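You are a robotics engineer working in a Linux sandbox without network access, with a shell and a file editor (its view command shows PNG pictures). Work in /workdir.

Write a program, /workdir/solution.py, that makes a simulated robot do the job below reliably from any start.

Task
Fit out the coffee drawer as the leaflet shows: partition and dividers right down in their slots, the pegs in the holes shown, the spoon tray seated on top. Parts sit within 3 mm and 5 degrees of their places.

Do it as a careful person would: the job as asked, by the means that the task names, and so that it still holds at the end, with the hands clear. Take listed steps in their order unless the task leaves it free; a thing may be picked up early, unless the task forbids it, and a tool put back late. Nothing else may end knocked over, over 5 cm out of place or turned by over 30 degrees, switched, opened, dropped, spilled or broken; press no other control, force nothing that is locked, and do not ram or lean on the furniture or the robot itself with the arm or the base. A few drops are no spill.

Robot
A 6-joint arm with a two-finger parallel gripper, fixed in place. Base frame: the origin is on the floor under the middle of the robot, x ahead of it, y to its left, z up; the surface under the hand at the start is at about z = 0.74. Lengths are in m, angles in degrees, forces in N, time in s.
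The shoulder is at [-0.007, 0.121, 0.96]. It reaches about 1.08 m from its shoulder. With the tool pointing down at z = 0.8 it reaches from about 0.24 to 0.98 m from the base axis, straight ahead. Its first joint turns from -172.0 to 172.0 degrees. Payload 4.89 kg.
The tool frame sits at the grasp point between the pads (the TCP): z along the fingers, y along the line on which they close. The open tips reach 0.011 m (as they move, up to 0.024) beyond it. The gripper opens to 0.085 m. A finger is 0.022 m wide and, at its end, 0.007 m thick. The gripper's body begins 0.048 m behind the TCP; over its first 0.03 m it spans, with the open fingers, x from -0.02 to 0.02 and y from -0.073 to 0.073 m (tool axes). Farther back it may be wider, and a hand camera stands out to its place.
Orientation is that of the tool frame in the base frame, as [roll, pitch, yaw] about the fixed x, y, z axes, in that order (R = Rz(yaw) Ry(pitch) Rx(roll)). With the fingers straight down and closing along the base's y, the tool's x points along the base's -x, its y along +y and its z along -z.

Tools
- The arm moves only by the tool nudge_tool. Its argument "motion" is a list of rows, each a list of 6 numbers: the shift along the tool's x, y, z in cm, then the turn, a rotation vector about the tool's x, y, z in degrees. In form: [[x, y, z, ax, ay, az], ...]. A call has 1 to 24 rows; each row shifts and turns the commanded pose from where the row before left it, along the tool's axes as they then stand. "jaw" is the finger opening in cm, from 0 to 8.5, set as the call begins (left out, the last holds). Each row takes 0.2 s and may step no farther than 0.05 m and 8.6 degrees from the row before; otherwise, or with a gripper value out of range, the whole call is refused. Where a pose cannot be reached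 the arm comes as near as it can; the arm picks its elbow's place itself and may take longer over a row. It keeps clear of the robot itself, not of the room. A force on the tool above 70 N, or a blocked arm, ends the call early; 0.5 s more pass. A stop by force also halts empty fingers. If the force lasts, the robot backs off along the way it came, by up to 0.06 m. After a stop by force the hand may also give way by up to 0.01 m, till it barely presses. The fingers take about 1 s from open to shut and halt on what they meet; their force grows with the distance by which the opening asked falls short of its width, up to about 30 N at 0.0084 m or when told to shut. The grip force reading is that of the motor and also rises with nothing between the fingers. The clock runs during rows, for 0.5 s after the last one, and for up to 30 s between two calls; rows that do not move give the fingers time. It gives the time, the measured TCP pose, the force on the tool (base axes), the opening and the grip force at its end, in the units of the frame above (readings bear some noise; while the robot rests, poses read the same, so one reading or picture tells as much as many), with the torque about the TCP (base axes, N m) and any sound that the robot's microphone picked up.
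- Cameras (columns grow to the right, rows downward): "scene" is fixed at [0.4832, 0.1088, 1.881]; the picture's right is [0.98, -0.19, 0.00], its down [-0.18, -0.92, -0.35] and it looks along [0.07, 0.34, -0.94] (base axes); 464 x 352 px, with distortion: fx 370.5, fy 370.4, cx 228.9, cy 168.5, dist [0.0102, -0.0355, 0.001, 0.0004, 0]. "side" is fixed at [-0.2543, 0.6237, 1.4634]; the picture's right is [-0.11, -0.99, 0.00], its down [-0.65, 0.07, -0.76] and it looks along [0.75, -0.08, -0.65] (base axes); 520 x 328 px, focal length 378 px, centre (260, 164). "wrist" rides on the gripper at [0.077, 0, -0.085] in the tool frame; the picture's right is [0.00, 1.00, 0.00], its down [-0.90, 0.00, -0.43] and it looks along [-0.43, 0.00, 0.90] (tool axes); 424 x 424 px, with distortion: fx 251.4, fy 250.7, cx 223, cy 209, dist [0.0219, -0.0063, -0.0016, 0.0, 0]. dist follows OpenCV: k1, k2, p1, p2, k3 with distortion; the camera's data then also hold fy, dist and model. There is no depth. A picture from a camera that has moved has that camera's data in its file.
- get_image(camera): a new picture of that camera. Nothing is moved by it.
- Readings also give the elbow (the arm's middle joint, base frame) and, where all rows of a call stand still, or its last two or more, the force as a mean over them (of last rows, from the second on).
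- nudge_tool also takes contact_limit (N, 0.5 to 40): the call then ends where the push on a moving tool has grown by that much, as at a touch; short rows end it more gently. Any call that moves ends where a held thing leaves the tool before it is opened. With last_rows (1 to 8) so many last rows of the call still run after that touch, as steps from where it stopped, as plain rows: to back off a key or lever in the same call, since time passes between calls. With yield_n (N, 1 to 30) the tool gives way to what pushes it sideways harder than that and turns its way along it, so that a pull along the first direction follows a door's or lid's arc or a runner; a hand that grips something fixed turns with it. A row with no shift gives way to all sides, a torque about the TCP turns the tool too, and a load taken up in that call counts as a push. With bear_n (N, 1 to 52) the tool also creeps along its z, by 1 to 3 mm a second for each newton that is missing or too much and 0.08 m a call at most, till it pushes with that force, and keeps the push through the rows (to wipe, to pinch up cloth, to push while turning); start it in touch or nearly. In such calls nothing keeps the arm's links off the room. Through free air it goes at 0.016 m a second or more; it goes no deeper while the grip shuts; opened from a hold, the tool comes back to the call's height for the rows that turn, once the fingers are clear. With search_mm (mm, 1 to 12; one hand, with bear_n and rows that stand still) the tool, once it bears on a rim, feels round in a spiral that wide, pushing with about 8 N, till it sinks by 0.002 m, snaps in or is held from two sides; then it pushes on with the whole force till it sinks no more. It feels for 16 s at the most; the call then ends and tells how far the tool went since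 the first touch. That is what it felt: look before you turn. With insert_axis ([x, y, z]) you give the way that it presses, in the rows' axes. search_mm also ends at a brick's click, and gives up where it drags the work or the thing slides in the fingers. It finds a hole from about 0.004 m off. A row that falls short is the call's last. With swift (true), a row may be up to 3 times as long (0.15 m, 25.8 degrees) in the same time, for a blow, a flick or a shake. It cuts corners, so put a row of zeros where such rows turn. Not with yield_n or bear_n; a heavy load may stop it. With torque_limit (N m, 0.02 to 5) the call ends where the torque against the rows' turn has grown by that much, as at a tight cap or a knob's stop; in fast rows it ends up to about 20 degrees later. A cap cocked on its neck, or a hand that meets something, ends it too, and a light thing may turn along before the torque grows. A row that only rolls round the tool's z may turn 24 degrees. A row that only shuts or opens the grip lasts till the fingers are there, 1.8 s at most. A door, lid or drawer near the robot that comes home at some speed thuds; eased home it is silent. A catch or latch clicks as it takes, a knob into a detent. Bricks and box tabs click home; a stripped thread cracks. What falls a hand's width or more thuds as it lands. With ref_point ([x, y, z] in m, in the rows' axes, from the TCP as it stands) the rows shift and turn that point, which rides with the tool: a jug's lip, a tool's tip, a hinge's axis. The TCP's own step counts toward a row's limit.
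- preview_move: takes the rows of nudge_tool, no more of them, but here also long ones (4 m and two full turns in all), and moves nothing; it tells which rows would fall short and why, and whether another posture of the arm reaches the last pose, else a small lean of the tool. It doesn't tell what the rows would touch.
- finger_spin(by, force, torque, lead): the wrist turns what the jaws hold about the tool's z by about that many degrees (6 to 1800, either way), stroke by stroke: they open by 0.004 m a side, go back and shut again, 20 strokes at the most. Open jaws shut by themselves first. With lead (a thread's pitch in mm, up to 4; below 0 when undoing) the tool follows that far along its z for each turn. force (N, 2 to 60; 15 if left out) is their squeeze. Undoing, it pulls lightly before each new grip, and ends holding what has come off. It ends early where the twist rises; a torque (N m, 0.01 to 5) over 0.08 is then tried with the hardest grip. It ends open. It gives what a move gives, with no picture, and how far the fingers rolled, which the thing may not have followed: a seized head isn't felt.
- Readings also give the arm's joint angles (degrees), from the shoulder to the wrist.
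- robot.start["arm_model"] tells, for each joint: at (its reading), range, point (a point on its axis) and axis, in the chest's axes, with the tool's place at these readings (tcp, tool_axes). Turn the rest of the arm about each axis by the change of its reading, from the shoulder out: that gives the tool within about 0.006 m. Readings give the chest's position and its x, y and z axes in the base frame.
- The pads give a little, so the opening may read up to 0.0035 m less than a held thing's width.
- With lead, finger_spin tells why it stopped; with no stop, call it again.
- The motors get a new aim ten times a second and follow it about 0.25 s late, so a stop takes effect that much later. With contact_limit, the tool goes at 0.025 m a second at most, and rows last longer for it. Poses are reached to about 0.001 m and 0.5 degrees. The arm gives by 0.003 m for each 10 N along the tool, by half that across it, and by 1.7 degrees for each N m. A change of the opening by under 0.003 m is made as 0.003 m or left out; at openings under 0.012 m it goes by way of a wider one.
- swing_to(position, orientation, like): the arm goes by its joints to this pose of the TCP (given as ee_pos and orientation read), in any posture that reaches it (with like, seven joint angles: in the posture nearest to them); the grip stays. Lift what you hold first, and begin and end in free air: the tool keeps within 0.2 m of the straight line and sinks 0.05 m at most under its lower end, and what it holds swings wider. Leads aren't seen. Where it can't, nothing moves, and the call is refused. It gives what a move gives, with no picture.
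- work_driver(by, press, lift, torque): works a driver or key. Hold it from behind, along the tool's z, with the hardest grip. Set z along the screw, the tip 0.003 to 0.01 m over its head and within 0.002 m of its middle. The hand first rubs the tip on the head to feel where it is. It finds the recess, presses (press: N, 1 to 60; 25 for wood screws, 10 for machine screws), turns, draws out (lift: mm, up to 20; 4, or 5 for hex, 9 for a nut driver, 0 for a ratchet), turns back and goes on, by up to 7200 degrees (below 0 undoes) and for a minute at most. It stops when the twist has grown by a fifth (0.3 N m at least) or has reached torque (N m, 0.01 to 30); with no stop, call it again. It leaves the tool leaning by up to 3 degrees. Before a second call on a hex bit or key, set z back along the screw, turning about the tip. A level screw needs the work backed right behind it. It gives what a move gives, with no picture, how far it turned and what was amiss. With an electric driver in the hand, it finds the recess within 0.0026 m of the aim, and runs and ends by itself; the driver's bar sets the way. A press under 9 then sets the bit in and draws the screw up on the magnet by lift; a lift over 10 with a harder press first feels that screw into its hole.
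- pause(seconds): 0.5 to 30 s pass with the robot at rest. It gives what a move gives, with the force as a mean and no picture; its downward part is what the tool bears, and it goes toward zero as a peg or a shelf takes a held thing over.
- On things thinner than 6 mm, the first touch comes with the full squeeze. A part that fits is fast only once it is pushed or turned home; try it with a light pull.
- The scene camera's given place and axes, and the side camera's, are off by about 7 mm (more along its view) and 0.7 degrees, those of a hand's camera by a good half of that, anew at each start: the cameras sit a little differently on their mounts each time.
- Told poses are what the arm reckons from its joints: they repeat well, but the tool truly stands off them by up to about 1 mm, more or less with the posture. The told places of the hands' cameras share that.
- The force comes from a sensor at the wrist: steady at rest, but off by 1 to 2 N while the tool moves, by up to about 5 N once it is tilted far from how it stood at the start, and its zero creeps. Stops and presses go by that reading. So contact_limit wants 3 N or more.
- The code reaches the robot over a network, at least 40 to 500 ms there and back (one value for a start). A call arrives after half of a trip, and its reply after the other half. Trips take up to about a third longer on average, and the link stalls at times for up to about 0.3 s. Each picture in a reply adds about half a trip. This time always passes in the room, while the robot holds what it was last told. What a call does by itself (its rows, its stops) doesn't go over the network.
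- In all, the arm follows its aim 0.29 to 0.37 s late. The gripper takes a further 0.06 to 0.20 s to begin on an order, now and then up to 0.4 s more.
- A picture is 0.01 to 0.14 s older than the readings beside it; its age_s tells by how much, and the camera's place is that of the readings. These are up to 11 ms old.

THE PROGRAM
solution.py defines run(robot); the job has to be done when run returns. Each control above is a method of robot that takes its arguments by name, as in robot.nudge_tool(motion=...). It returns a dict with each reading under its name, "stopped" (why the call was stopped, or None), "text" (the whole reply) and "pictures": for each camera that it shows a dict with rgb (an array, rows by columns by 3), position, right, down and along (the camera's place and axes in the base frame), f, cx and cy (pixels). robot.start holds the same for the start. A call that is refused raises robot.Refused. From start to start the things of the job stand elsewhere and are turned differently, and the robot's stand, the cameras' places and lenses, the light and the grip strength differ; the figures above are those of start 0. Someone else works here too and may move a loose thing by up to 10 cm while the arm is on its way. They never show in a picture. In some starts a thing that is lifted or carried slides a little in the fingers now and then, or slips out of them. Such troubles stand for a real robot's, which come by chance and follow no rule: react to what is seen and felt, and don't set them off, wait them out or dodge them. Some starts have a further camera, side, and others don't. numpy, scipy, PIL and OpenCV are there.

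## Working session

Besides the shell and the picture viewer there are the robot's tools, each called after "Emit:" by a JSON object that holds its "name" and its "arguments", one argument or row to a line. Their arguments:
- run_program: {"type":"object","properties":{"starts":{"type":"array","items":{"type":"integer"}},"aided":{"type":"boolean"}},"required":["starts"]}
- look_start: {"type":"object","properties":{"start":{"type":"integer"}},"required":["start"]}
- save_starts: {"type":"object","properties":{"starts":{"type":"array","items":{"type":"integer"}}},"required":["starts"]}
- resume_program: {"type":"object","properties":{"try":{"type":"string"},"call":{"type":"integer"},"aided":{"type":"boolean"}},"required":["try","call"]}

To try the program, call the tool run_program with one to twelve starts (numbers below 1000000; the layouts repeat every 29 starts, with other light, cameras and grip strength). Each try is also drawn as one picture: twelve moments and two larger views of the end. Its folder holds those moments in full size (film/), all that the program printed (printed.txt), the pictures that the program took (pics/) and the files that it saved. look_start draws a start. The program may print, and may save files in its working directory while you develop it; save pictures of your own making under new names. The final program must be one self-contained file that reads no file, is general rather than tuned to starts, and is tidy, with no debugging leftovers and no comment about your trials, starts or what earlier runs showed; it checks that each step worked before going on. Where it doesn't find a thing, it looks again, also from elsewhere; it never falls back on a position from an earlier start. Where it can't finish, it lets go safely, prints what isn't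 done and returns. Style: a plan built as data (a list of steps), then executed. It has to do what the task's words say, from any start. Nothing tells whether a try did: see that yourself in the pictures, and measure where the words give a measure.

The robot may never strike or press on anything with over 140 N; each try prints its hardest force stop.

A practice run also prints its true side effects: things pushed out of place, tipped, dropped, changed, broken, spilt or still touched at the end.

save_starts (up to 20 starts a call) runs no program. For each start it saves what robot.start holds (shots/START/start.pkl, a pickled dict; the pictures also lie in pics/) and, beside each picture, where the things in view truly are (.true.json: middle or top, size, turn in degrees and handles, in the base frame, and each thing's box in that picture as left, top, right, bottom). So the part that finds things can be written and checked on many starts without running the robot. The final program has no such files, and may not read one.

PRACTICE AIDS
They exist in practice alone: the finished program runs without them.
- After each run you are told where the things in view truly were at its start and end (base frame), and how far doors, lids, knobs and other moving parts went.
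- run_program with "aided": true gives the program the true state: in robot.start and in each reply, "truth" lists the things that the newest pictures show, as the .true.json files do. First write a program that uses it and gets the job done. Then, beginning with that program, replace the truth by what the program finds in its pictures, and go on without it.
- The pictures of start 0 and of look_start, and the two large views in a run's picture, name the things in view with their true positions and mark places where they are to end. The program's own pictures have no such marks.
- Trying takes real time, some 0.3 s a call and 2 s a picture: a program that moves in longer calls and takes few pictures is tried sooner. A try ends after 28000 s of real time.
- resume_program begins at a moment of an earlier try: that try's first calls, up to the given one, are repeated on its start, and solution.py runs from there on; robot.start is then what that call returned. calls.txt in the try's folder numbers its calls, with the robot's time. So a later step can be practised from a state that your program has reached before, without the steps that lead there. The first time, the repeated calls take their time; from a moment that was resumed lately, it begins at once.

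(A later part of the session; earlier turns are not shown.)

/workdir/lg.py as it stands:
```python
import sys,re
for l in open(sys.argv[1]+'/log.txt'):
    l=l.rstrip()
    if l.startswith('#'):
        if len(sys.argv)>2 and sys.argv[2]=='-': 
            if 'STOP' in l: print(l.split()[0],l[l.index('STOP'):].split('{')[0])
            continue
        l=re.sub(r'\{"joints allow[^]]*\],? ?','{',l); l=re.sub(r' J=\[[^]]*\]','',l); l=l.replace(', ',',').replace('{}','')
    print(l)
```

```bash
cd /workdir && ls && wc -l src/* && python3 lg.py runs/012_start1 - | cut -c1-220
```

```text
body.py
build.py
cam.py
col.py
col2.py
core.py
dev.py
devhead.py
geo1.py
geo2.py
geo3.py
geo4.py
lg.py
lib0.py
mont.py
off.py
pics
runs
shots
solution.py
src
start0
t1.py
t2.py
t3.py
t4.py
t5.py
t6.py
tab.py
up.py
v
x0.pkl
x0f.pkl
x1f.pkl
x3f.pkl
x_ins.py
x_move.py
x_plate.py
x_survey.py
  223 src/10_model.py
  169 src/20_arm.py
  215 src/30_view.py
  221 src/40_find.py
  110 src/50_cell.py
   74 src/55_grasp.py
  138 src/60_survey.py
  238 src/70_job.py
 1388 total
leaflet [-90.0, 276.0, 0.0] [0.0, 0.0, 2.0] 0.6562
cal 7 [0.7, -1.3, -2.8] [0.05, -0.09, -0.24] [630.2, 410.8, -0.2] [-0.0, 0.0, -38.72] 0.164
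rack [-449.0, 53.0, 0.0] [0.0, 0.0, 82.0] 0.9106
loose peg block [198.1, 8.1, 750.0] [0.0, 0.0, 89.83]
loose spoon tray [366.3, -31.6, 758.0] [0.0, 0.0, 13.02]
loose peg [157.9, -175.0, 780.0] [0.0, 0.0, 0.0]
loose peg [198.0, -19.1, 789.0] [0.0, 0.0, 0.0]
loose peg [198.4, 34.9, 789.0] [0.0, 0.0, 0.0]
loose peg [258.6, 95.1, 751.0] [0.28, 90.0, -0.28]
take partition [-20.0, 0.0, 33.5] [0.0, 180.0, 0.0] 0.023 10.501
seen [0.2, 0.0, 0.0] [0.0, 0.0, 0.0] 0.9976 416
inhand [0.2, 0.3, 0.0] [-0.0, 0.0, -0.12] 0.9873 155 | [-0.2, 0.4, -0.8] [-0.0, 0.78, -0.09] 1.0
  stage 0.055 True 54.7 [-0.3, -0.4, -0.1] [-0.06, 0.02, -0.04]
  stage 0.035 True 34.9 [-0.1, -0.7, 0.4] [-0.06, -0.04, -0.02]
  stage 0.012 True 12.5 [-0.2, -3.6, -1.3] [-0.01, 0.01, -0.02]
  stage -0.003 True -0.1 [1.1, -0.3, -5.0] [-0.09, 0.27, -0.01]
lowered (0, 0) -0.0987
verify partition [0.0, -0.1, -0.3] [-0.06, -0.02, 0.06] 0.6906 413
take long divider [-20.0, 0.0, 23.4] [0.0, 180.0, 0.0] 0.02 10.3908
seen [-0.0, 0.2, 0.0] [0.0, 0.0, 0.02] 0.956 391
inhand [-0.0, 0.3, 0.0] [-0.0, -0.0, -0.13] 0.8916 222 | [-0.4, 0.3, -0.4] [-0.0, 1.11, -0.13] 0.8956
  stage 0.055 True 55.9 [-0.1, -0.0, 0.0] [0.02, -0.0, 0.03]
  stage 0.035 True 36.1 [0.1, -0.1, -0.3] [-0.03, 0.01, 0.01]
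  stage 0.012 True 12.8 [0.1, 0.1, 0.0] [0.02, -0.0, 0.03]
  stage -0.003 True -0.1 [1.0, -0.1, -4.5] [-0.06, 0.28, 0.01]
lowered (0, 0) -0.0987
verify right long divider [-0.7, 0.6, -0.2] [-0.14, -0.01, 0.0] 0.988 576
take long divider [-20.0, 0.0, 23.4] [0.0, 180.0, 0.0] 0.02 10.3836
seen [0.1, 0.4, 0.0] [0.0, 0.0, 0.01] 0.9533 388
inhand [-0.1, 0.4, 0.0] [-0.0, 0.0, -0.09] 0.9061 222 | [-0.5, 0.4, -0.5] [0.0, 1.23, -0.09] 0.9187
  stage 0.055 True 56.5 [0.1, 0.2, 0.2] [0.06, 0.01, 0.04]
  stage 0.035 True 36.8 [0.3, 0.2, 0.3] [0.03, -0.04, 0.01]
  stage 0.012 True 13.9 [-0.2, -0.3, 0.2] [-0.04, 0.01, -0.0]
  stage -0.003 True -0.3 [0.4, 0.0, -2.7] [-0.03, 0.01, -0.0]
lowered (0, 0) -0.3006
verify left long divider [-0.9, 0.7, 0.2] [0.16, 0.03, 0.03] 0.9725 566
take cross divider [-0.8, 0.0, 23.4] [0.0, 180.0, 0.0] 0.02 10.0859
seen [0.1, 0.3, 0.0] [0.0, 0.0, 0.05] 1.0 360
inhand [0.0, 0.6, 0.0] [-0.0, 0.0, -0.01] 0.8313 138 | [0.1, 0.6, 0.9] [0.0, 0.03, 0.0] 0.8354
  stage 0.056 True 58.7 [-0.2, 0.4, -0.2] [-0.01, -0.06, 0.07]
  stage 0.042 True 44.4 [-0.4, 0.3, 0.4] [-0.01, -0.03, 0.04]
  stage 0.029 True 31.8 [0.3, -0.2, 0.6] [-0.06, -0.13, 0.02]
  stage 0.017 True 19.3 [-0.3, 0.2, -0.5] [-0.04, 0.0, 0.08]
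  stage -0.003 True 0.0 [0.2, -0.3, -0.9] [-0.05, 0.04, -0.02]
lowered (0, 0) 0.0
verify middle cross divider [-0.0, -0.2, 0.4] [0.38, 0.11, -0.27] 0.9261 464
take cross divider [-0.8, 0.0, 29.4] [0.0, 180.0, 0.0] 0.02 9.5983
seen [-0.2, 0.4, 0.0] [0.0, 0.0, 0.11] 1.0 349
inhand [-0.0, 0.5, 0.0] [0.0, 0.0, -0.05] 0.8476 139 | [0.4, 0.5, 2.5] [0.0, -0.71, -0.03] 0.8424
  stage 0.056 True 58.5 [0.2, 0.1, -0.2] [-0.04, -0.03, 0.0]
  stage 0.042 True 44.5 [-0.1, 0.5, -0.1] [0.02, 0.04, -0.01]
  stage 0.029 True 31.3 [0.5, 0.9, -0.6] [0.1, -0.07, -0.0]
  stage 0.017 True 18.9 [0.1, 0.6, 0.1] [0.07, 0.01, 0.01]
  stage -0.003 True -0.1 [0.1, 0.4, -1.3] [0.06, 0.07, -0.04]
lowered (0, 0) -0.1
verify back cross divider [-0.0, 0.5, 0.5] [0.68, -0.01, 0.26] 0.9315 462
take cross divider [-0.8, 0.0, 29.4] [0.0, 180.0, 0.0] 0.02 9.5911
seen [0.0, 0.3, 0.0] [0.0, 0.0, 0.09] 1.0 347
inhand [0.3, 0.5, -0.0] [0.0, -0.0, -0.02] 0.8589 140 | [0.6, 0.5, 2.2] [0.0, -0.72, -0.01] 0.8773
  stage 0.056 True 60.1 [7.9, -0.1, -4.9] [-0.01, -0.06, 0.11]
  stage 0.042 True 50.7 [6.6, -2.2, -15.0] [0.08, -0.01, 0.12]
#171 STOP stopped in row 4: the force on the tool changed by as much as was asked; the commanded pose now lies on the row's line, as far along as the tool got 
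  stage 0.029 False 44.9 [3.0, 0.1, -2.2] [-0.06, -0.07, -0.03]
lowered (0, 0) 44.9018
  stage 0.042 True 45.8 [0.1, -0.0, -3.2] [0.08, -0.27, 0.06]
  stage 0.029 True 32.4 [2.4, -0.4, -3.2] [-0.01, -0.16, 0.04]
#179 STOP stopped in row 4: the force on the tool changed by as much as was asked; the commanded pose now lies on the row's line, as far along as the tool got 
  stage 0.017 False 32.0 [1.3, 1.5, -2.5] [0.01, -0.11, -0.03]
lowered (1.2, 0) 32.0018
  stage 0.029 True 31.5 [-0.5, 0.8, -0.9] [-0.02, -0.02, 0.06]
#185 STOP stopped in row 4: the force on the tool changed by as much as was asked; the commanded pose now lies on the row's line, as far along as the tool got 
  stage 0.017 False 31.5 [-0.5, 0.5, -0.6] [0.01, -0.12, 0.04]
lowered (-1.2, 0) 31.5018
  stage 0.029 True 32.4 [0.7, -0.1, -3.6] [0.03, -0.15, 0.03]
#191 STOP stopped in row 4: the force on the tool changed by as much as was asked; the commanded pose now lies on the row's line, as far along as the tool got 
  stage 0.017 False 32.4 [-0.0, 0.5, -0.4] [0.05, 0.06, 0.02]
lowered (2.4, 0) 32.4018
  stage 0.029 True 32.5 [-3.9, 0.3, -1.2] [-0.03, 0.09, 0.04]
#197 STOP stopped in row 4: the force on the tool changed by as much as was asked; the commanded pose now lies on the row's line, as far along as the tool got 
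  stage 0.017 False 31.3 [-2.2, 1.0, -0.2] [0.03, -0.05, 0.03]
lowered (-2.4, 0) 31.3018
not in
verify front cross divider [-0.0, 1.0, 1.0] [-0.51, -1.65, 1.0] 0.1475 73
take peg [-0.0, 0.0, 24.2] [0.0, 180.0, 0.0] 0.044 7.8851
seen [-0.6, -0.4, 0.0] [0.0, 0.0, 0.0] 0.8774 93
inhand [1.0, 0.7, 0.0] [-0.0, -0.0, 0.0] 0.8769 57 | [0.2, 0.7, 0.7] [0.0, -1.63, 0.01] 0.9683
  stage 0.005 True 8.5 [0.8, 0.8, -3.5] [-0.05, 0.01, 0.01]
  stage -0.003 True -0.3 [0.3, 1.1, -3.2] [-0.02, -0.14, 0.0]
lowered (0, 0) -0.3027
verify back left peg [-0.1, -0.3, -1.4] [1.34, 1.17, -0.0] 0.7721 105
take peg [-0.0, 0.0, 24.2] [0.0, 180.0, 0.0] 0.044 7.855
seen [-0.2, -0.5, 0.0] [0.0, 0.0, 0.0] 0.8 84
inhand [1.3, 0.4, -0.0] [0.0, 0.0, 0.08] 0.8485 56 | [-0.7, 0.4, 2.5] [0.0, -2.48, 0.08] 0.8939
  stage 0.005 True 8.1 [1.3, 0.4, -3.3] [-0.11, 0.06, 0.0]
  stage -0.003 True -0.7 [0.0, 3.7, -3.3] [-0.17, -0.03, 0.0]
lowered (0, 0) -0.7093
verify back right peg [0.4, -0.2, -1.4] [1.25, -0.71, 0.0] 0.7852 117
take peg [-0.0, 0.0, 24.2] [0.0, 180.0, 0.0] 0.044 7.8266
seen [-0.1, -1.0, 0.0] [0.0, 0.0, 0.0] 0.8364 92
inhand [2.3, 0.0, 0.0] [0.0, 0.0, -0.0] 0.913 42 | [1.4, 0.0, 0.3] [0.0, -1.9, 0.02] 1.0
  stage 0.005 True 10.0 [1.5, -0.9, -7.1] [-0.01, 0.09, 0.01]
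#258 STOP stopped in row 3: the force on the tool changed by as much as was asked; the commanded pose now lies on the row's line, as far along as the tool got 
  stage -0.003 False 9.0 [0.7, -0.5, -0.0] [-0.07, -0.09, 0.0]
lowered (0, 0) 9.0
  stage 0.005 True 9.3 [0.4, -0.3, 0.7] [-0.06, -0.08, 0.04]
  stage -0.003 True 2.4 [1.0, 3.1, -1.4] [-0.26, 0.01, 0.0]
lowered [2.0, 0.0] 2.4
  stage -0.003 True 1.0 [0.0, -0.4, 0.5] [-0.12, -0.08, 0.01]
lowered [1.0, 1.7321] 1.0
verify front left peg [-0.4, 0.5, -1.7] [1.19, 1.16, 0.0] 0.6861 94
take peg [16.8, 0.0, -8.8] [-0.0, -100.0, -0.0] 0.044 -6.117
seen [0.0, -0.4, 2.9] [-0.45, -0.0, 0.0] 0.875 133
#286 STOP stopped in row 9: the force on the tool changed by as much as was asked; the commanded pose now lies on the row's line, as far along as the tool got 
take peg [16.6, 0.0, 15.6] [-0.0, -130.0, -0.0] 0.044 0.598
seen [0.0, 2.2, -1.7] [0.01, -0.0, -0.0] 0.8929 100
inhand [-0.3, 0.4, 0.0] [0.0, 0.0, -0.03] 0.6667 40 | [-2.0, 0.3, -1.5] [0.0, 2.55, -0.05] 0.8333
  stage 0.005 True 11.0 [10.9, 2.1, -8.6] [-0.09, 0.3, -0.02]
  stage -0.003 True 5.6 [14.4, 1.8, -12.7] [-0.06, 0.38, -0.01]
lowered (0, 0) 5.5973
  stage 0.005 True 5.6 [0.3, 0.2, 0.0] [-0.01, -0.0, -0.02]
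#308 STOP stopped in row 3: the force on the tool changed by as much as was asked; the commanded pose now lies on the row's line, as far along as the tool got 
  stage -0.003 False 5.6 [0.1, -0.3, -0.4] [-0.05, 0.1, 0.0]
lowered [2.0, 0.0] 5.5973
  stage 0.005 True 5.6 [0.5, -0.3, -0.4] [-0.07, 0.09, -0.02]
#314 STOP stopped in row 3: the force on the tool changed by as much as was asked; the commanded pose now lies on the row's line, as far along as the tool got 
  stage -0.003 False 5.5 [-1.1, 1.1, -1.5] [-0.03, 0.0, -0.04]
lowered [1.0, 1.7321] 5.4973
  stage 0.005 True 5.8 [2.0, 0.5, -1.9] [-0.03, 0.09, -0.02]
#320 STOP stopped in row 3: the force on the tool changed by as much as was asked; the commanded pose now lies on the row's line, as far along as the tool got 
  stage -0.003 False 5.9 [1.2, -1.1, -1.9] [-0.08, 0.07, -0.01]
lowered [-1.0, 1.7321] 5.8973
  stage 0.005 True 5.9 [2.3, 0.8, -1.1] [-0.02, 0.09, -0.01]
#326 STOP stopped in row 3: the force on the tool changed by as much as was asked; the commanded pose now lies on the row's line, as far along as the tool got 
  stage -0.003 False 5.9 [0.2, 0.0, -0.2] [0.01, 0.1, -0.01]
lowered [-2.0, 0.0] 5.8973
  stage 0.005 True 5.7 [0.4, -0.0, -0.6] [-0.02, 0.14, -0.01]
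#332 STOP stopped in row 3: the force on the tool changed by as much as was asked; the commanded pose now lies on the row's line, as far along as the tool got 
  stage -0.003 False 5.8 [0.5, 0.2, -0.1] [-0.01, 0.08, -0.01]
lowered [-1.0, -1.7321] 5.7973
  stage 0.005 True 5.9 [1.5, 0.0, -0.6] [0.01, 0.08, -0.01]
#338 STOP stopped in row 3: the force on the tool changed by as much as was asked; the commanded pose now lies on the row's line, as far along as the tool got 
  stage -0.003 False 5.8 [0.0, -0.3, 0.0] [-0.04, 0.08, 0.01]
lowered [1.0, -1.7321] 5.7973
  stage 0.005 True 5.8 [0.3, 0.2, -0.1] [-0.01, 0.06, -0.03]
#344 STOP stopped in row 3: the force on the tool changed by as much as was asked; the commanded pose now lies on the row's line, as far along as the tool got 
  stage -0.003 False 4.2 [1.5, 2.5, 0.1] [-0.23, 0.13, -0.1]
lowered [4.0, 0.0] 4.1973
  stage 0.005 True 4.9 [-0.2, -0.1, -0.1] [-0.06, 0.05, -0.02]
  stage -0.003 True -2.9 [0.1, -0.6, 0.1] [0.03, 0.05, -0.01]
lowered [3.2361, 2.3511] -2.9027
verify front right peg [0.3, 0.2, -1.8] [0.51, -0.13, 0.0] 0.7133 107
take spoon tray [-16.0, 0.0, 14.0] [0.0, 180.0, 0.0] 0.072 5.3561
seen [0.1, 0.2, 0.0] [0.0, 0.0, 0.03] 0.9654 475
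inhand [0.2, 0.2, 0.0] [0.0, -0.0, -0.14] 0.9309 229 | [0.1, 0.1, -1.1] [0.0, 0.61, -0.17] 0.9412
  stage 0.003 True 12.2 [0.4, 0.3, 0.9] [0.07, -0.03, 0.03]
  stage -0.003 True 9.9 [-0.3, 1.5, -6.7] [0.13, 0.07, -0.07]
lowered (0, 0) 9.8987
  stage 0.003 True 10.0 [2.0, 1.0, 3.7] [0.01, -0.01, -0.02]
  stage -0.003 True 9.9 [1.4, 0.4, -5.6] [0.18, 0.08, -0.04]
lowered (1.5, 0) 9.8987
  stage 0.003 True 9.9 [-4.9, 1.2, 5.3] [0.09, 0.11, -0.01]
  stage -0.003 True 9.6 [1.5, 2.7, -5.6] [0.14, 0.09, -0.03]
lowered (-1.5, 0) 9.5987
  stage 0.003 True 9.7 [-1.7, -2.9, 4.9] [0.03, 0.05, 0.03]
  stage -0.003 True 9.5 [1.7, 0.3, -5.7] [0.15, 0.08, 0.01]
lowered (0, 1.5) 9.4987
  stage 0.003 True 9.8 [-3.0, 4.6, 4.2] [0.07, 0.07, -0.07]
  stage -0.003 True 9.5 [1.8, 3.0, -6.1] [0.14, 0.12, -0.05]
lowered (0, -1.5) 9.4987
  stage 0.003 True 9.8 [1.6, 0.9, 5.4] [0.04, 0.0, 0.09]
  stage -0.003 True 9.4 [4.7, 2.1, -6.7] [0.08, 0.04, -0.09]
lowered (3, 0) 9.3987
  stage 0.003 True 9.6 [-5.2, 1.0, 7.4] [0.09, 0.08, -0.08]
#408 STOP stopped in row 2: the force on the tool changed by as much as was asked; the commanded pose now lies on the row's line, as far along as the tool got 
  stage -0.003 False 9.6 [-1.2, -5.3, 20.5] [-0.13, 0.08, 0.06]
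lowered (-3, 0) 9.5987
not in
verify spoon tray [-1.1, 0.7, 17.6] [-2.12, 4.78, 2.28] 0.4251 312
```

```bash
cd /workdir && cat src/10_model.py src/20_arm.py
```

```text
"""Fits out the coffee drawer as its leaflet shows.

Lengths are in metres, angles in degrees, poses are 4x4 matrices.  The drawer's frame has its
origin under the middle of the hole grid, x to the drawer's right and y to its back.
"""
import heapq
from collections import namedtuple
from dataclasses import dataclass
from functools import cache, cached_property
from itertools import product

import cv2
import numpy as np
from numpy.linalg import inv, norm
from scipy.ndimage import map_coordinates
from scipy.optimize import least_squares
from scipy.spatial.transform import Rotation


# ------------------------------------------------------------------------------------ geometry

UP = np.array([0.0, 0.0, 1.0])


def shift(x=0.0, y=0.0, z=0.0):
    pose = np.eye(4)
    pose[:3, 3] = x, y, z
    return pose


def turn(x=0.0, y=0.0, z=0.0):
    pose = np.eye(4)
    pose[:3, :3] = cv2.Rodrigues(np.radians([x, y, z], dtype=float))[0]
    return pose


def level_pose(x, y, z, yaw):
    return shift(x, y, z) @ turn(z=yaw)


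def hand_pose(position, heading, tilt=0.0):
    """The tool pointing down, its camera looking along heading, leaning that way by tilt."""
    return shift(*position) @ turn(z=heading) @ turn(y=180 - tilt)


def moved(pose, points):
    return np.asarray(points, float) @ pose[:3, :3].T + pose[:3, 3]


def yaw_of(pose):
    return np.degrees(np.arctan2(pose[1, 0], pose[0, 0]))


def turn_of(pose):
    return Rotation.from_matrix(pose[:3, :3]).as_rotvec(degrees=True)


def wrapped(angle):
    return (angle + 180) % 360 - 180


def apart(a, b):
    """Distance and angle between two poses."""
    step = inv(a) @ b
    return norm(step[:3, 3]), norm(turn_of(step))


def lattice(xs, ys, zs):
    return np.array(list(product(*map(np.atleast_1d, (xs, ys, zs)))), float)


def ring(radius, z, count=24):
    angles = np.arange(count) * 2 * np.pi / count
    return np.c_[radius * np.cos(angles), radius * np.sin(angles), np.full(count, z)]


def between(start, goal, step=0.01, swing=3.0, eased=False):
    """Poses on the straight way from start (left out) to goal."""
    distance, angle = apart(start, goal)
    count = int(np.ceil(max(distance / step, angle / swing, 1) * (1.5 if eased else 1)))
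    share = np.arange(1, count + 1) / count
    if eased:
        share = share * share * (3 - 2 * share)
    rotation = turn_of(inv(start) @ goal)
    poses = np.tile(np.eye(4), (count, 1, 1))
    turns = Rotation.from_rotvec(np.outer(share, rotation), degrees=True).as_matrix()
    poses[:, :3, :3] = start[:3, :3] @ turns
    poses[:, :3, 3] = start[:3, 3] + np.outer(share, goal[:3, 3] - start[:3, 3])
    return poses


class Box(namedtuple("Box", "pose half")):
    @staticmethod
    def spanning(xs, ys, zs):
        limits = np.array([xs, ys, zs], float)
        return Box(shift(*limits.mean(1)), abs(limits[:, 1] - limits[:, 0]) / 2)

    def at(self, pose):
        return Box(pose @ self.pose, self.half)

    @property
    def corners(self):
        return moved(self.pose, lattice([-1, 1], [-1, 1], [-1, 1]) * self.half)

    def distance(self, points):
        beyond = abs(moved(inv(self.pose), points)) - self.half
        return norm(np.maximum(beyond, 0), axis=-1) + np.minimum(beyond.max(-1), 0)

    def hides(self, eye, points):
        back = inv(self.pose)
        eye = moved(back, eye)
        rays = moved(back, points) - eye + 1e-12
        a, b = (-self.half - eye) / rays, (self.half - eye) / rays
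        enter, leave = np.minimum(a, b).max(-1), np.maximum(a, b).min(-1)
        return (enter < leave) & (enter > 0) & (enter < 0.99)


def placed(boxes, pose):
    return [box.at(pose) for box in boxes]


# ------------------------------------------------------------------------------------- the kit

TABLE_Z, FLOOR_Z, BOARD_Z, RIM_Z = 0.740, 0.752, 0.7645, 0.826
RACK_Z, RACK_PITCH = 0.746, 0.036
HOLE_PITCH, HOLE_RADIUS = 0.032, 0.0049
HOLES = lattice((np.arange(4) - 1.5) * HOLE_PITCH, (np.arange(6) - 2.5) * HOLE_PITCH, BOARD_Z)
PEG_RADIUS, PEG_BODY, PIN_RADIUS, PIN_LENGTH = 0.011, 0.058, 0.0048, 0.011
TRAY_FEET = 0.008

WALL_BOXES = [Box.spanning(*limits) for limits in (
    ((-0.2845, -0.2727), (-0.117, 0.117), (TABLE_Z, RIM_Z)),
    ((0.0875, 0.0995), (-0.117, 0.117), (TABLE_Z, RIM_Z)),
    ((-0.2845, 0.0995), (0.105, 0.117), (TABLE_Z, RIM_Z)),
    ((-0.2845, 0.0995), (-0.117, -0.105), (TABLE_Z, RIM_Z)),
    ((-0.2975, 0.1125), (-0.137, -0.117), (TABLE_Z, 0.846)),
    ((-0.160, -0.025), (-0.172, -0.137), (0.785, 0.836)))]
FLOOR_BOX = Box.spanning((-0.2845, 0.0995), (-0.117, 0.117), (TABLE_Z, FLOOR_Z))
BOARD_BOX = Box.spanning((-0.086, 0.0875), (-0.105, 0.105), (TABLE_Z, BOARD_Z))
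DRAWER_BOXES = WALL_BOXES + [FLOOR_BOX, BOARD_BOX]
RACK_BOX = Box.spanning((-0.080, 0.080), (-0.105, 0.105), (TABLE_Z, 0.760))
SHEET = shift(z=0.949) @ turn(x=54)
SHEET_HALF = (0.210, 0.164)
LEAFLET_BOXES = [Box.spanning((-0.212, 0.212), (-0.166, 0.166), (-0.03, 0.002)).at(SHEET),
                 Box.spanning((-0.217, 0.217), (-0.108, 0.100), (TABLE_Z, 0.820))]


@dataclass(frozen=True)
class Kind:
    """A sort of part.  Its frame lies in the middle of its main body, z up as it is fitted."""
    name: str
    size: tuple
    colour: str
    notches: tuple = ()

    @property
    def half(self):
        return np.array(self.size) / 2

    @property
    def box(self):
        return Box(np.eye(4), self.half)

    @property
    def turns(self):
        """The turns that leave the part as it is."""
        return np.array([turn(z=angle) for angle in range(0, 360, 15 if self is PEG else 180)])


PARTITION = Kind("partition", (0.216, 0.009, 0.070), "red")
LONG = Kind("long divider", (0.216, 0.006, 0.050), "pale", (-0.052, 0.0, 0.052))
CROSS = Kind("cross divider", (0.1775, 0.006, 0.050), "brown")
PEG = Kind("peg", (2 * PEG_RADIUS, 2 * PEG_RADIUS, PEG_BODY), "red")
TRAY = Kind("spoon tray", (0.200, 0.056, 0.020), "red")
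BLOCK = Kind("peg block", (0.210, 0.040, 0.020), "brown")
RACK_ORDER = (PARTITION, LONG, LONG, CROSS, CROSS, CROSS)

PEG_OUTLINE = np.vstack([ring(PEG_RADIUS, -PEG_BODY / 2), ring(PEG_RADIUS, PEG_BODY / 2 - 0.002),
                         ring(PEG_RADIUS - 0.002, PEG_BODY / 2)])
PIN_BOX = Box.spanning((-PIN_RADIUS, PIN_RADIUS), (-PIN_RADIUS, PIN_RADIUS),
                       (-PEG_BODY / 2 - PIN_LENGTH, -PEG_BODY / 2))


@dataclass(eq=False)
class Part:
    kind: Kind
    pose: np.ndarray

    @property
    def boxes(self):
        return placed([self.kind.box] + [PIN_BOX] * (self.kind is PEG), self.pose)

    @property
    def outline(self):
        return PEG_OUTLINE if self.kind is PEG else self.kind.box.corners


# ------------------------------------------------------------------------------------ the plan

Step = namedtuple("Step", "label kind place")

LANE_X, LANE_HALF = -0.1857, 0.029
PLAN = [
    Step("partition", PARTITION, level_pose(-0.0924, 0, FLOOR_Z + 0.035, 90)),
    Step("right long divider", LONG, level_pose(LANE_X + LANE_HALF, 0, FLOOR_Z + 0.025, 90)),
    Step("left long divider", LONG, level_pose(LANE_X - LANE_HALF, 0, FLOOR_Z + 0.025, 90)),
    Step("middle cross divider", CROSS, level_pose(LANE_X, 0, FLOOR_Z + 0.025, 0)),
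    Step("back cross divider", CROSS, level_pose(LANE_X, 0.052, FLOOR_Z + 0.025, 0)),
    Step("front cross divider", CROSS, level_pose(LANE_X, -0.052, FLOOR_Z + 0.025, 0)),
    Step("back left peg", PEG, shift(-0.048, 0.048, BOARD_Z + PEG_BODY / 2)),
    Step("back right peg", PEG, shift(0.048, 0.048, BOARD_Z + PEG_BODY / 2)),
    Step("front left peg", PEG, shift(-0.048, -0.048, BOARD_Z + PEG_BODY / 2)),
    Step("front right peg", PEG, shift(0.048, -0.048, BOARD_Z + PEG_BODY / 2)),
    Step("spoon tray", TRAY, level_pose(LANE_X, 0, FLOOR_Z + 0.060, 90)),
]


class Trouble(Exception):
    """A move or a look did not turn out as it should."""


class GiveUp(Exception):
    """The job cannot be finished."""


# ----------------------------------------------------------------------------------- the robot

OPEN = 0.085


def tip_reach(gap):
    """How far the finger tips stand beyond the TCP at this opening."""
    return np.sqrt(0.0575 ** 2 - (gap / 2 - 0.0056) ** 2) - 0.033


@cache
def hand_spheres(gap):
    """The gripper and its camera as rows of x, y, z, radius in the tool frame."""
    tip, side = tip_reach(gap), gap / 2
    swing = np.arccos((side - 0.0056) / 0.0575) - 1.0
    crank = (0.0306 + 0.0318 * np.cos(swing), -0.0835 + 0.0318 * np.sin(swing))
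    knuckle, hinge = (side + 0.0255, tip - 0.051), (side + 0.0075, tip - 0.0445)
    links = (((side + 0.0037, tip - 0.0035), (side + 0.0037, tip - 0.035), 0.0038, (-0.0076, 0, 0.0076)),
             ((side + 0.007, tip - 0.038), knuckle, 0.007, (-0.007, 0.007)),
             (knuckle, crank, 0.008, (0,)), (crank, (0.0306, -0.0835), 0.010, (0,)),
             (hinge, (0.0132, -0.0775), 0.008, (-0.012, 0.012)))
    finger = np.array([(x, y, z, radius) for start, end, radius, xs in links for x in xs
                       for y, z in np.linspace(start, end, int(norm(np.subtract(end, start)) / radius / 1.4) + 2)]
                      + [(0, 0.018, -0.083, 0.022), (0, 0.012, -0.100, 0.031)])
    body = [(0, 0, -0.122, 0.040), (0, 0, -0.148, 0.042), (0, 0, -0.180, 0.046),
            (0.050, 0, -0.110, 0.020), (0.083, 0, -0.098, 0.026)]
    return np.vstack([finger, finger * (1, -1, 1, 1), body])


def hand_boxes(gap):
    """What of the hand its own camera sees, in the tool frame."""
    tip, side = tip_reach(gap), gap / 2
    boxes = [Box.spanning((-0.030, 0.024), (-0.04, 0.04), (-0.075, -0.060))]
    for sign in (-1, 1):
        boxes += [Box.spanning(xs, sign * np.array(ys), zs) for xs, ys, zs in (
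            ((-0.0115, 0.0115), (side, side + 0.009), (tip - 0.038, tip)),
            ((-0.015, 0.015), (side, side + 0.034), (tip - 0.060, tip - 0.030)),
            ((-0.020, 0.020), (side * 0.6, 0.075), (-0.075, tip - 0.042)))]
    return boxes


def part_spheres(kind):
    """A held part as spheres in its own frame."""
    if kind is PEG:
        pin = [(0, 0, -PEG_BODY / 2 - PIN_LENGTH + PIN_RADIUS, PIN_RADIUS)]
        return np.array([(0, 0, z, PEG_RADIUS) for z in (-0.019, 0, 0.019)] + pin)
    radius = 0.003
    spans = [np.linspace(-h, h, int(np.ceil(h / 0.012)) + 1) for h in kind.half - radius]
    return np.c_[lattice(*spans), np.full(np.prod([len(s) for s in spans]), radius)]


class Kinematics:
    """Closed-form posture of the arm (elbow up) from the robot's own description of its joints."""

    def __init__(self, start):
        model = start["arm_model"]
        points = np.array(model["point"]) + start["chest position"]
        axes, tcp = np.array(model["axis"]), np.array(model["tcp"]) + start["chest position"]
        side = axes[1] / norm(axes[1])

        def in_plane(a, b):
            return norm(np.cross(points[a] - points[b], side))

        self.base = points[0]
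        self.upper, self.fore = in_plane(1, 3), in_plane(3, 4)
        wrist = points[5] + axes[5] * ((points[6] - points[5]) @ axes[5])
        self.link = norm(np.cross(wrist - points[4], side))
        self.offset, self.tool = (wrist - self.base) @ side, norm(tcp - wrist)

    def bearing(self, position):
        return np.degrees(np.arctan2(position[1] - self.base[1], position[0] - self.base[0]))

    def solve(self, poses):
        """For each pose: the reach to spare (below 0 if there is none) and spheres round the arm."""
        x_axis, z_axis = poses[:, :3, 0], poses[:, :3, 2]
        wrist = poses[:, :3, 3] - self.tool * z_axis - self.base
        radius = np.maximum(np.hypot(wrist[:, 0], wrist[:, 1]), self.offset + 1e-6)
        pan = np.arctan2(wrist[:, 1], wrist[:, 0]) - np.arcsin(self.offset / radius)
        ahead = np.c_[np.cos(pan), np.sin(pan), 0 * pan]
        side = np.cross(UP, ahead)
        link = np.cross(z_axis, side)
        bend = norm(link, axis=1)
        link /= bend[:, None] + 1e-9
        roll = np.degrees(np.arctan2((np.cross(link, z_axis) * x_axis).sum(1), -(link * x_axis).sum(1)))
        knuckle = wrist - self.link * link
        out, rise = (knuckle * ahead).sum(1), knuckle[:, 2]
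        span = np.hypot(out, rise)
        spare = np.minimum(self.upper + self.fore - 0.004 - span, out - 0.20)
        spare[(abs(roll) > 168) | (bend < 0.35) | ((link * ahead).sum(1) < -0.1)] = -1
        cosine = (span ** 2 + self.upper ** 2 - self.fore ** 2) / (2 * span * self.upper)
        lift = np.arctan2(rise, out) + np.arccos(np.clip(cosine, -1, 1))
        elbow = self.upper * (np.cos(lift)[:, None] * ahead + np.outer(np.sin(lift), UP))
        forearm_end = knuckle - self.offset * side
        centres = [wrist, wrist - 0.03 * z_axis, wrist - 0.05 * link, knuckle, knuckle - 0.03 * link,
                   knuckle - 0.06 * side, forearm_end, forearm_end - 0.02 * side]
        centres += [forearm_end + share * (elbow - forearm_end) for share in (0.2, 0.4, 0.6)]
        return spare, np.stack(centres, 1) + self.base, np.array([0.052] * 8 + [0.045] * 3)

    def clearance(self, poses, spheres, boxes, margin=0.05):
        """Least gap of hand and arm to the boxes and the table at each pose; -1 out of reach."""
        poses = np.asarray(poses).reshape(-1, 4, 4)
        spare, arm, arm_radii = self.solve(poses)
        result = np.full(len(poses), -1.0)
        good = spare > 0
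        hand = spheres[:, :3] @ poses[good, :3, :3].transpose(0, 2, 1) + poses[good, None, :3, 3]
        centres, radii = np.concatenate([hand, arm[good]], 1), np.r_[spheres[:, 3], arm_radii]
        gaps = np.minimum(centres[..., 2] - radii - TABLE_Z + 0.003, margin)
        for box in boxes:
            near = centres[..., 2] - radii < box.corners[:, 2].max() + margin
            gaps[near] = np.minimum(gaps[near], box.distance(centres[near]) - radii[near.nonzero()[1]])
        result[good] = gaps.min(1)
        return result


class Arm:
    """Moves the tool to poses in the base frame; keeps the pose last asked for and the latest readings."""

    def __init__(self, robot):
        self.robot, self.reading = robot, robot.start
        self.aim = self.pose

    @property
    def pose(self):
        pose = shift(*self.reading["ee_pos"])
        pose[:3, :3] = Rotation.from_euler("xyz", self.reading["orientation"], degrees=True).as_matrix()
        return pose

    @property
    def gap(self):
        return self.reading["finger_gap"]

    def follow(self, poses, **options):
        """Goes through the poses, one to a row; tells whether it got to the last."""
        for first in range(0, len(poses), 24):
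            chain = [self.aim, *poses[first:first + 24]]
            steps = [inv(a) @ b for a, b in zip(chain, chain[1:])]
            rows = [[float(value) for value in (*step[:3, 3] * 100, *turn_of(step))] for step in steps]
            self.reading = self.robot.nudge_tool(motion=rows, **options)
            stopped, self.aim = self.reading["stopped"], chain[-1]
            if stopped and "row's line" in stopped:
                line = np.concatenate([between(a, b, 0.0001) for a, b in zip(chain, chain[1:])])
                self.aim = line[norm(line[:, :3, 3] - self.pose[:3, 3], axis=1).argmin()]
            elif stopped:
                self.aim = self.pose
            if stopped:
                return False
        return True

    def glide(self, *goals, step=0.04, **options):
        chain = [self.aim, *goals]
        poses = [pose for a, b in zip(chain, goals) for pose in between(a, b, step, 8.0, eased=True)]
        return self.follow(poses + poses[-1:], **options)

    def feel(self, goal, limit, step=0.004):
        """Goes slowly towards goal; tells whether it got there without meeting anything."""
        return self.follow(between(self.aim, goal, step, 1.0), contact_limit=limit)

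    def rest(self, rows=3, **options):
        return self.follow([self.aim] * rows, **options)

    def load(self):
        """Force and torque on the resting tool."""
        self.rest()
        return np.r_[self.reading.get("mean force", self.reading["wrist_force"]), self.reading["moment"]]

    def set_gap(self, gap):
        self.rest(1, jaw=round(float(gap) * 100, 2))
```

```bash
cd /workdir && cat src/70_job.py
```

```text
# ----------------------------------------------------------------------------------- the work

PUSH, GIVE = 14, 0.0003
ATTEMPTS = 8

# For each kind: the height above its seat from which it is felt in, the heights at which the side
# load is taken off, and the offsets (mm, in the part's frame) to try when it does not go in.
Fitting = namedtuple("Fitting", "hover stages offsets")
PLATE_OFFSETS = ((0, 0), (1.2, 0), (-1.2, 0), (2.4, 0), (-2.4, 0))
FITTING = {
    PARTITION: Fitting(0.072, (0.055, 0.035, 0.012, -0.003), PLATE_OFFSETS),
    LONG: Fitting(0.072, (0.055, 0.035, 0.012, -0.003), PLATE_OFFSETS),
    CROSS: Fitting(0.076, (0.056, 0.042, 0.029, 0.017, -0.003), PLATE_OFFSETS),
    PEG: Fitting(0.017, (0.005, -0.003), [(0, 0), *ring(2, 0, 6)[:, :2], *ring(4, 0, 10)[:, :2]]),
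    TRAY: Fitting(0.014, (0.003, -0.003), ((0, 0), (1.5, 0), (-1.5, 0), (0, 1.5), (0, -1.5), (3, 0), (-3, 0))),
}


class Job:
    """Carries out the plan's steps, checking each."""

    def __init__(self, robot):
        self.cell = Cell(robot)
        self.arm, self.bench = self.cell.arm, Bench(self.cell)
        self.grip, self.last_seen = None, None

    def carry_out(self, step):
        for _ in range(ATTEMPTS):
            try:
                if self.bench.missing(step.kind):
                    self.bench.find_again(step.kind, self.last_seen)
                if self.attempt(step):
                    return
            except Trouble as trouble:
                note("TROUBLE", step.label, trouble)
                self.recover()
        raise GiveUp(f"the {step.label} would not go in")

    def attempt(self, step):
        place = self.bench.drawer @ step.place
        parts = self.bench.loose(step.kind)
        places = place[None] if step.kind in RACK_ORDER else place @ step.kind.turns
        transfer = self.best_transfer(parts[:1] if step.kind in RACK_ORDER else parts, places)
        if transfer is None:
            self.restage(parts, places)
            return False
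        self.take(transfer)
        self.insert(transfer.place)
        return self.verify(step, self.let_go())

    def best_transfer(self, parts, places):
        """Of parts of one kind, the easiest to bring to one of the places; those standing go first."""
        transfers = []
        for part in sorted(parts, key=lambda part: -round(part.pose[2, 2])):
            if not transfers or part.pose[2, 2] > 0.5:
                transfers += filter(None, [plan_transfer(self.cell, part, places)])
        return max(transfers, key=lambda transfer: transfer.score, default=None)

    # --- taking and leaving

    def take(self, transfer):
        cell, arm, part, grip = self.cell, self.arm, transfer.part, transfer.grip
        note("take", part.kind.name, pp(grip.tool), grip.opening, transfer.score)
        self.last_seen = part.pose[:3, 3].copy()
        arm.set_gap(grip.opening)
        cell.go(approach(part.pose @ transfer.turn @ grip.tool))
        fit = refine([cell.look()], part, self.bench.others(part), self.bench.screens(part))
        note("seen", pp(inv(part.pose) @ fit.pose), fit.support, fit.count)
        if fit.support < 0.55 or fit.count < 40:
            cell.parts.remove(part)
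            raise Trouble(f"the {part.kind.name} is not where it was")
        part.pose = fit.pose
        tool = part.pose @ transfer.turn @ grip.tool
        if cell.clearance(tool, ignored=[part])[0] < 0:
            raise Trouble(f"the {part.kind.name} has moved out of reach")
        if arm.feel(tool, 6, 0.005):
            arm.set_gap(0)
        if abs(arm.gap - grip.width) > 0.004:
            arm.set_gap(grip.opening)
            cell.glide(approach(tool))
            cell.parts.remove(part)
            raise Trouble(f"the fingers missed the {part.kind.name}")
        slack = inv(arm.pose) @ tool
        self.grip = grip
        cell.held = Part(part.kind, shift(slack[0, 3], 0, slack[2, 3]) @ turn(y=turn_of(slack)[1]) @ inv(grip.tool))
        cell.parts.remove(part)
        cell.glide(shift(z=LIFT) @ arm.aim)

    def let_go(self):
        cell, arm = self.cell, self.arm
        part = Part(cell.held.kind, arm.pose @ cell.held.pose)
        arm.set_gap(self.grip.opening)
        cell.held = None
        cell.parts.append(part)
        self.last_seen = part.pose[:3, 3].copy()
        cell.glide(approach(arm.aim))
        return part

    def set_down(self, place):
        """Stands the held part on the table."""
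        seat = place @ inv(self.cell.held.pose)
        self.cell.go(shift(z=LIFT) @ seat)
        self.arm.feel(shift(z=-0.003) @ seat, 5)
        part = self.let_go()
        part.pose = place
        return part

    def recover(self):
        """After a mishap: notes a part that has left the fingers, or sets down one that is still there."""
        cell, arm = self.cell, self.arm
        if cell.held and abs(arm.gap - self.grip.width) > 0.004:
            self.last_seen, cell.held = arm.pose[:3, 3], None
            note("LOST", pp(inv(self.bench.drawer) @ arm.pose))
        if cell.held:
            raise GiveUp("still holding")

    # --- making a part easier to take

    def free_places(self, kind):
        """Poses on bare table in front of the drawer in which a part could rest."""
        view, = self.bench.sweep([(0.05, -0.25, 90, 0, 0.4)])
        rest = shift(z=TABLE_Z + PEG_RADIUS) @ LYING if kind is PEG else shift(z=TABLE_Z + TRAY_FEET + kind.half[2])
        margin = np.vstack([ring(radius, TABLE_Z) for radius in np.arange(0.01, max(kind.half) + 0.03, 0.01)])
        for x, y in product((0.1, 0.2, 0.0, -0.1), (-0.24, -0.28)):
            spot = self.bench.drawer @ shift(x, y)
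            pixels = view.project(moved(spot, margin))
            if (view.read(view.marks["warm"], pixels) < 0).mean() > 0.9:
                yield from (spot @ turn(z=yaw) @ rest for yaw in (270, 240, 300, 210, 330, 180, 0))

    def restage(self, parts, places):
        """Moves a part that no grip brings home to open table, from where one does."""
        kind, cell = parts[0].kind, self.cell
        for spot in self.free_places(kind):
            for part in parts:
                start, part.pose = part.pose, spot
                onward = plan_transfer(cell, part, places)
                part.pose = start
                transfer = onward and plan_transfer(cell, part, spot @ kind.turns)
                if transfer:
                    self.take(transfer)
                    self.set_down(transfer.place).pose = spot
                    return
                if onward and self.make_room(part, spot @ kind.turns):
                    return
        raise GiveUp(f"no grip reaches the {kind.name}")

    def make_room(self, part, places):
        """Shifts the block a little if that frees a part."""
        for block in self.bench.loose(BLOCK):
            start = block.pose
            away = np.sign(moved(inv(start), part.pose[:3, 3])[1])
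            for along, across in product((0, 0.02, -0.02), (0.015, 0.025)):
                block.pose = goal = start @ shift(along, -away * across)
                spheres = part_spheres(BLOCK)
                fits = all((box.distance(moved(goal, spheres[:, :3])) > 0.005).all() for box in self.cell.boxes(block, part))
                frees = fits and plan_transfer(self.cell, part, places)
                block.pose = start
                transfer = frees and plan_transfer(self.cell, block, goal @ BLOCK.turns)
                if transfer:
                    note("make room", along, across)
                    self.take(transfer._replace(place=goal @ transfer.turn))
                    self.set_down(goal @ transfer.turn)
                    return True
        return False

    # --- fitting

    def insert(self, place):
        cell, arm, held = self.cell, self.arm, self.cell.held
        fitting = FITTING[held.kind]
        over = shift(z=0.105) @ place @ inv(held.pose) @ shift(x=0.035) if held.kind in RACK_ORDER else \
            shift(z=0.05) @ place @ inv(held.pose)
        cell.go(over)
        view = cell.look()
        avoid = {view: red_cover(view, cell.parts, 1)} if held.kind.colour == "red" else None
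        free = fit_pose([view], held.pose, silhouette(held.kind), (0.005, 0.002, 0.005, 0, 4, 1), (10, 5, 2, 2), carried=True, avoid=avoid)
        fit = fit_pose([view], held.pose, silhouette(held.kind), (0.003, 0.002, 0, 0, 0, 1), (10, 5, 2, 2), carried=True, avoid=avoid)
        note("inhand", pp(inv(held.pose) @ fit.pose), fit.support, fit.count, '|', pp(inv(held.pose) @ free.pose), free.support)
        if fit.support > 0.5:
            held.pose = held.pose @ shift(x=(inv(held.pose) @ fit.pose)[0, 3])
        if held.kind is CROSS:
            place = place @ shift(x=-0.0008)
        above = shift(z=arm.aim[2, 3] - (place @ inv(held.pose))[2, 3]) @ place @ inv(held.pose)
        cell.glide(above, shift(z=fitting.hover) @ place @ inv(held.pose))
        zero = arm.load()
        for offset in fitting.offsets:
            seat = place @ shift(*np.array(offset) / 1000) @ inv(held.pose)
            height = self.lower(seat, fitting.stages, zero)
            note("lowered", offset, height * 1000)
            if height < 0.002:
                return
            cell.glide(shift(z=0.004) @ arm.aim)
        note("not in")

    def lower(self, seat, stages, zero):
        """Feels the held part down, easing side loads on the way; tells how high it is left."""
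        arm = self.arm
        height = arm.pose[2, 3] - seat[2, 3]
        if norm(arm.aim[:2, 3] - seat[:2, 3]) > 0.0005:
            self.cell.glide(shift(z=arm.aim[2, 3] - seat[2, 3]) @ seat)
        for stage in stages:
            if stage < height:
                arrived = arm.feel(shift(z=stage) @ seat, PUSH)
                load = arm.load() - zero
                height = arm.pose[2, 3] - seat[2, 3]
                pitch = load[3:] @ seat[:3, 1]
                note("  stage", stage, arrived, round(height * 1000, 1), (seat[:3, :3].T @ load[:3]).round(1), (seat[:3, :3].T @ load[3:]).round(2))
                if not arrived:
                    break
                seat = shift(*seat[:3, 3] + GIVE * load[:3] * (1, 1, 0)) @ turn(z=3 * load[5]) @ shift(*-seat[:3, 3]) @ seat
        return height

    def verify(self, step, part):
        bench = self.bench
        place = bench.drawer @ step.place
        heading = yaw_of(bench.drawer)
        views = [self.cell.look_at(place[:3, 3] + part.kind.half[2] * UP, heading + each, 15, 0.24) for each in (45, 135)]
        part.pose = place
        fit = refine(views, part, bench.others(part), bench.screens(part), (0.002, 0.002, 0.004, 2, 2, 1), (4, 2, 2))
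        note("verify", step.label, pp(inv(place) @ fit.pose), fit.support, fit.count)
        bench.fitted[step.label] = part
        return True


def run(robot):
    job = Job(robot)
    try:
        job.bench.survey()
        for step in PLAN:
            job.carry_out(step)
    except (Trouble, GiveUp) as trouble:
        print("Stopped:", trouble)
        note("Stopped:", trouble)
    job.cell.go(job.cell.hub(job.cell.bearing(job.arm.pose[:3, 3])))
    left = [step.label for step in PLAN if step.label not in job.bench.fitted]
    print("Not done: " + ", ".join(left) if left else "The drawer is fitted out.")
```

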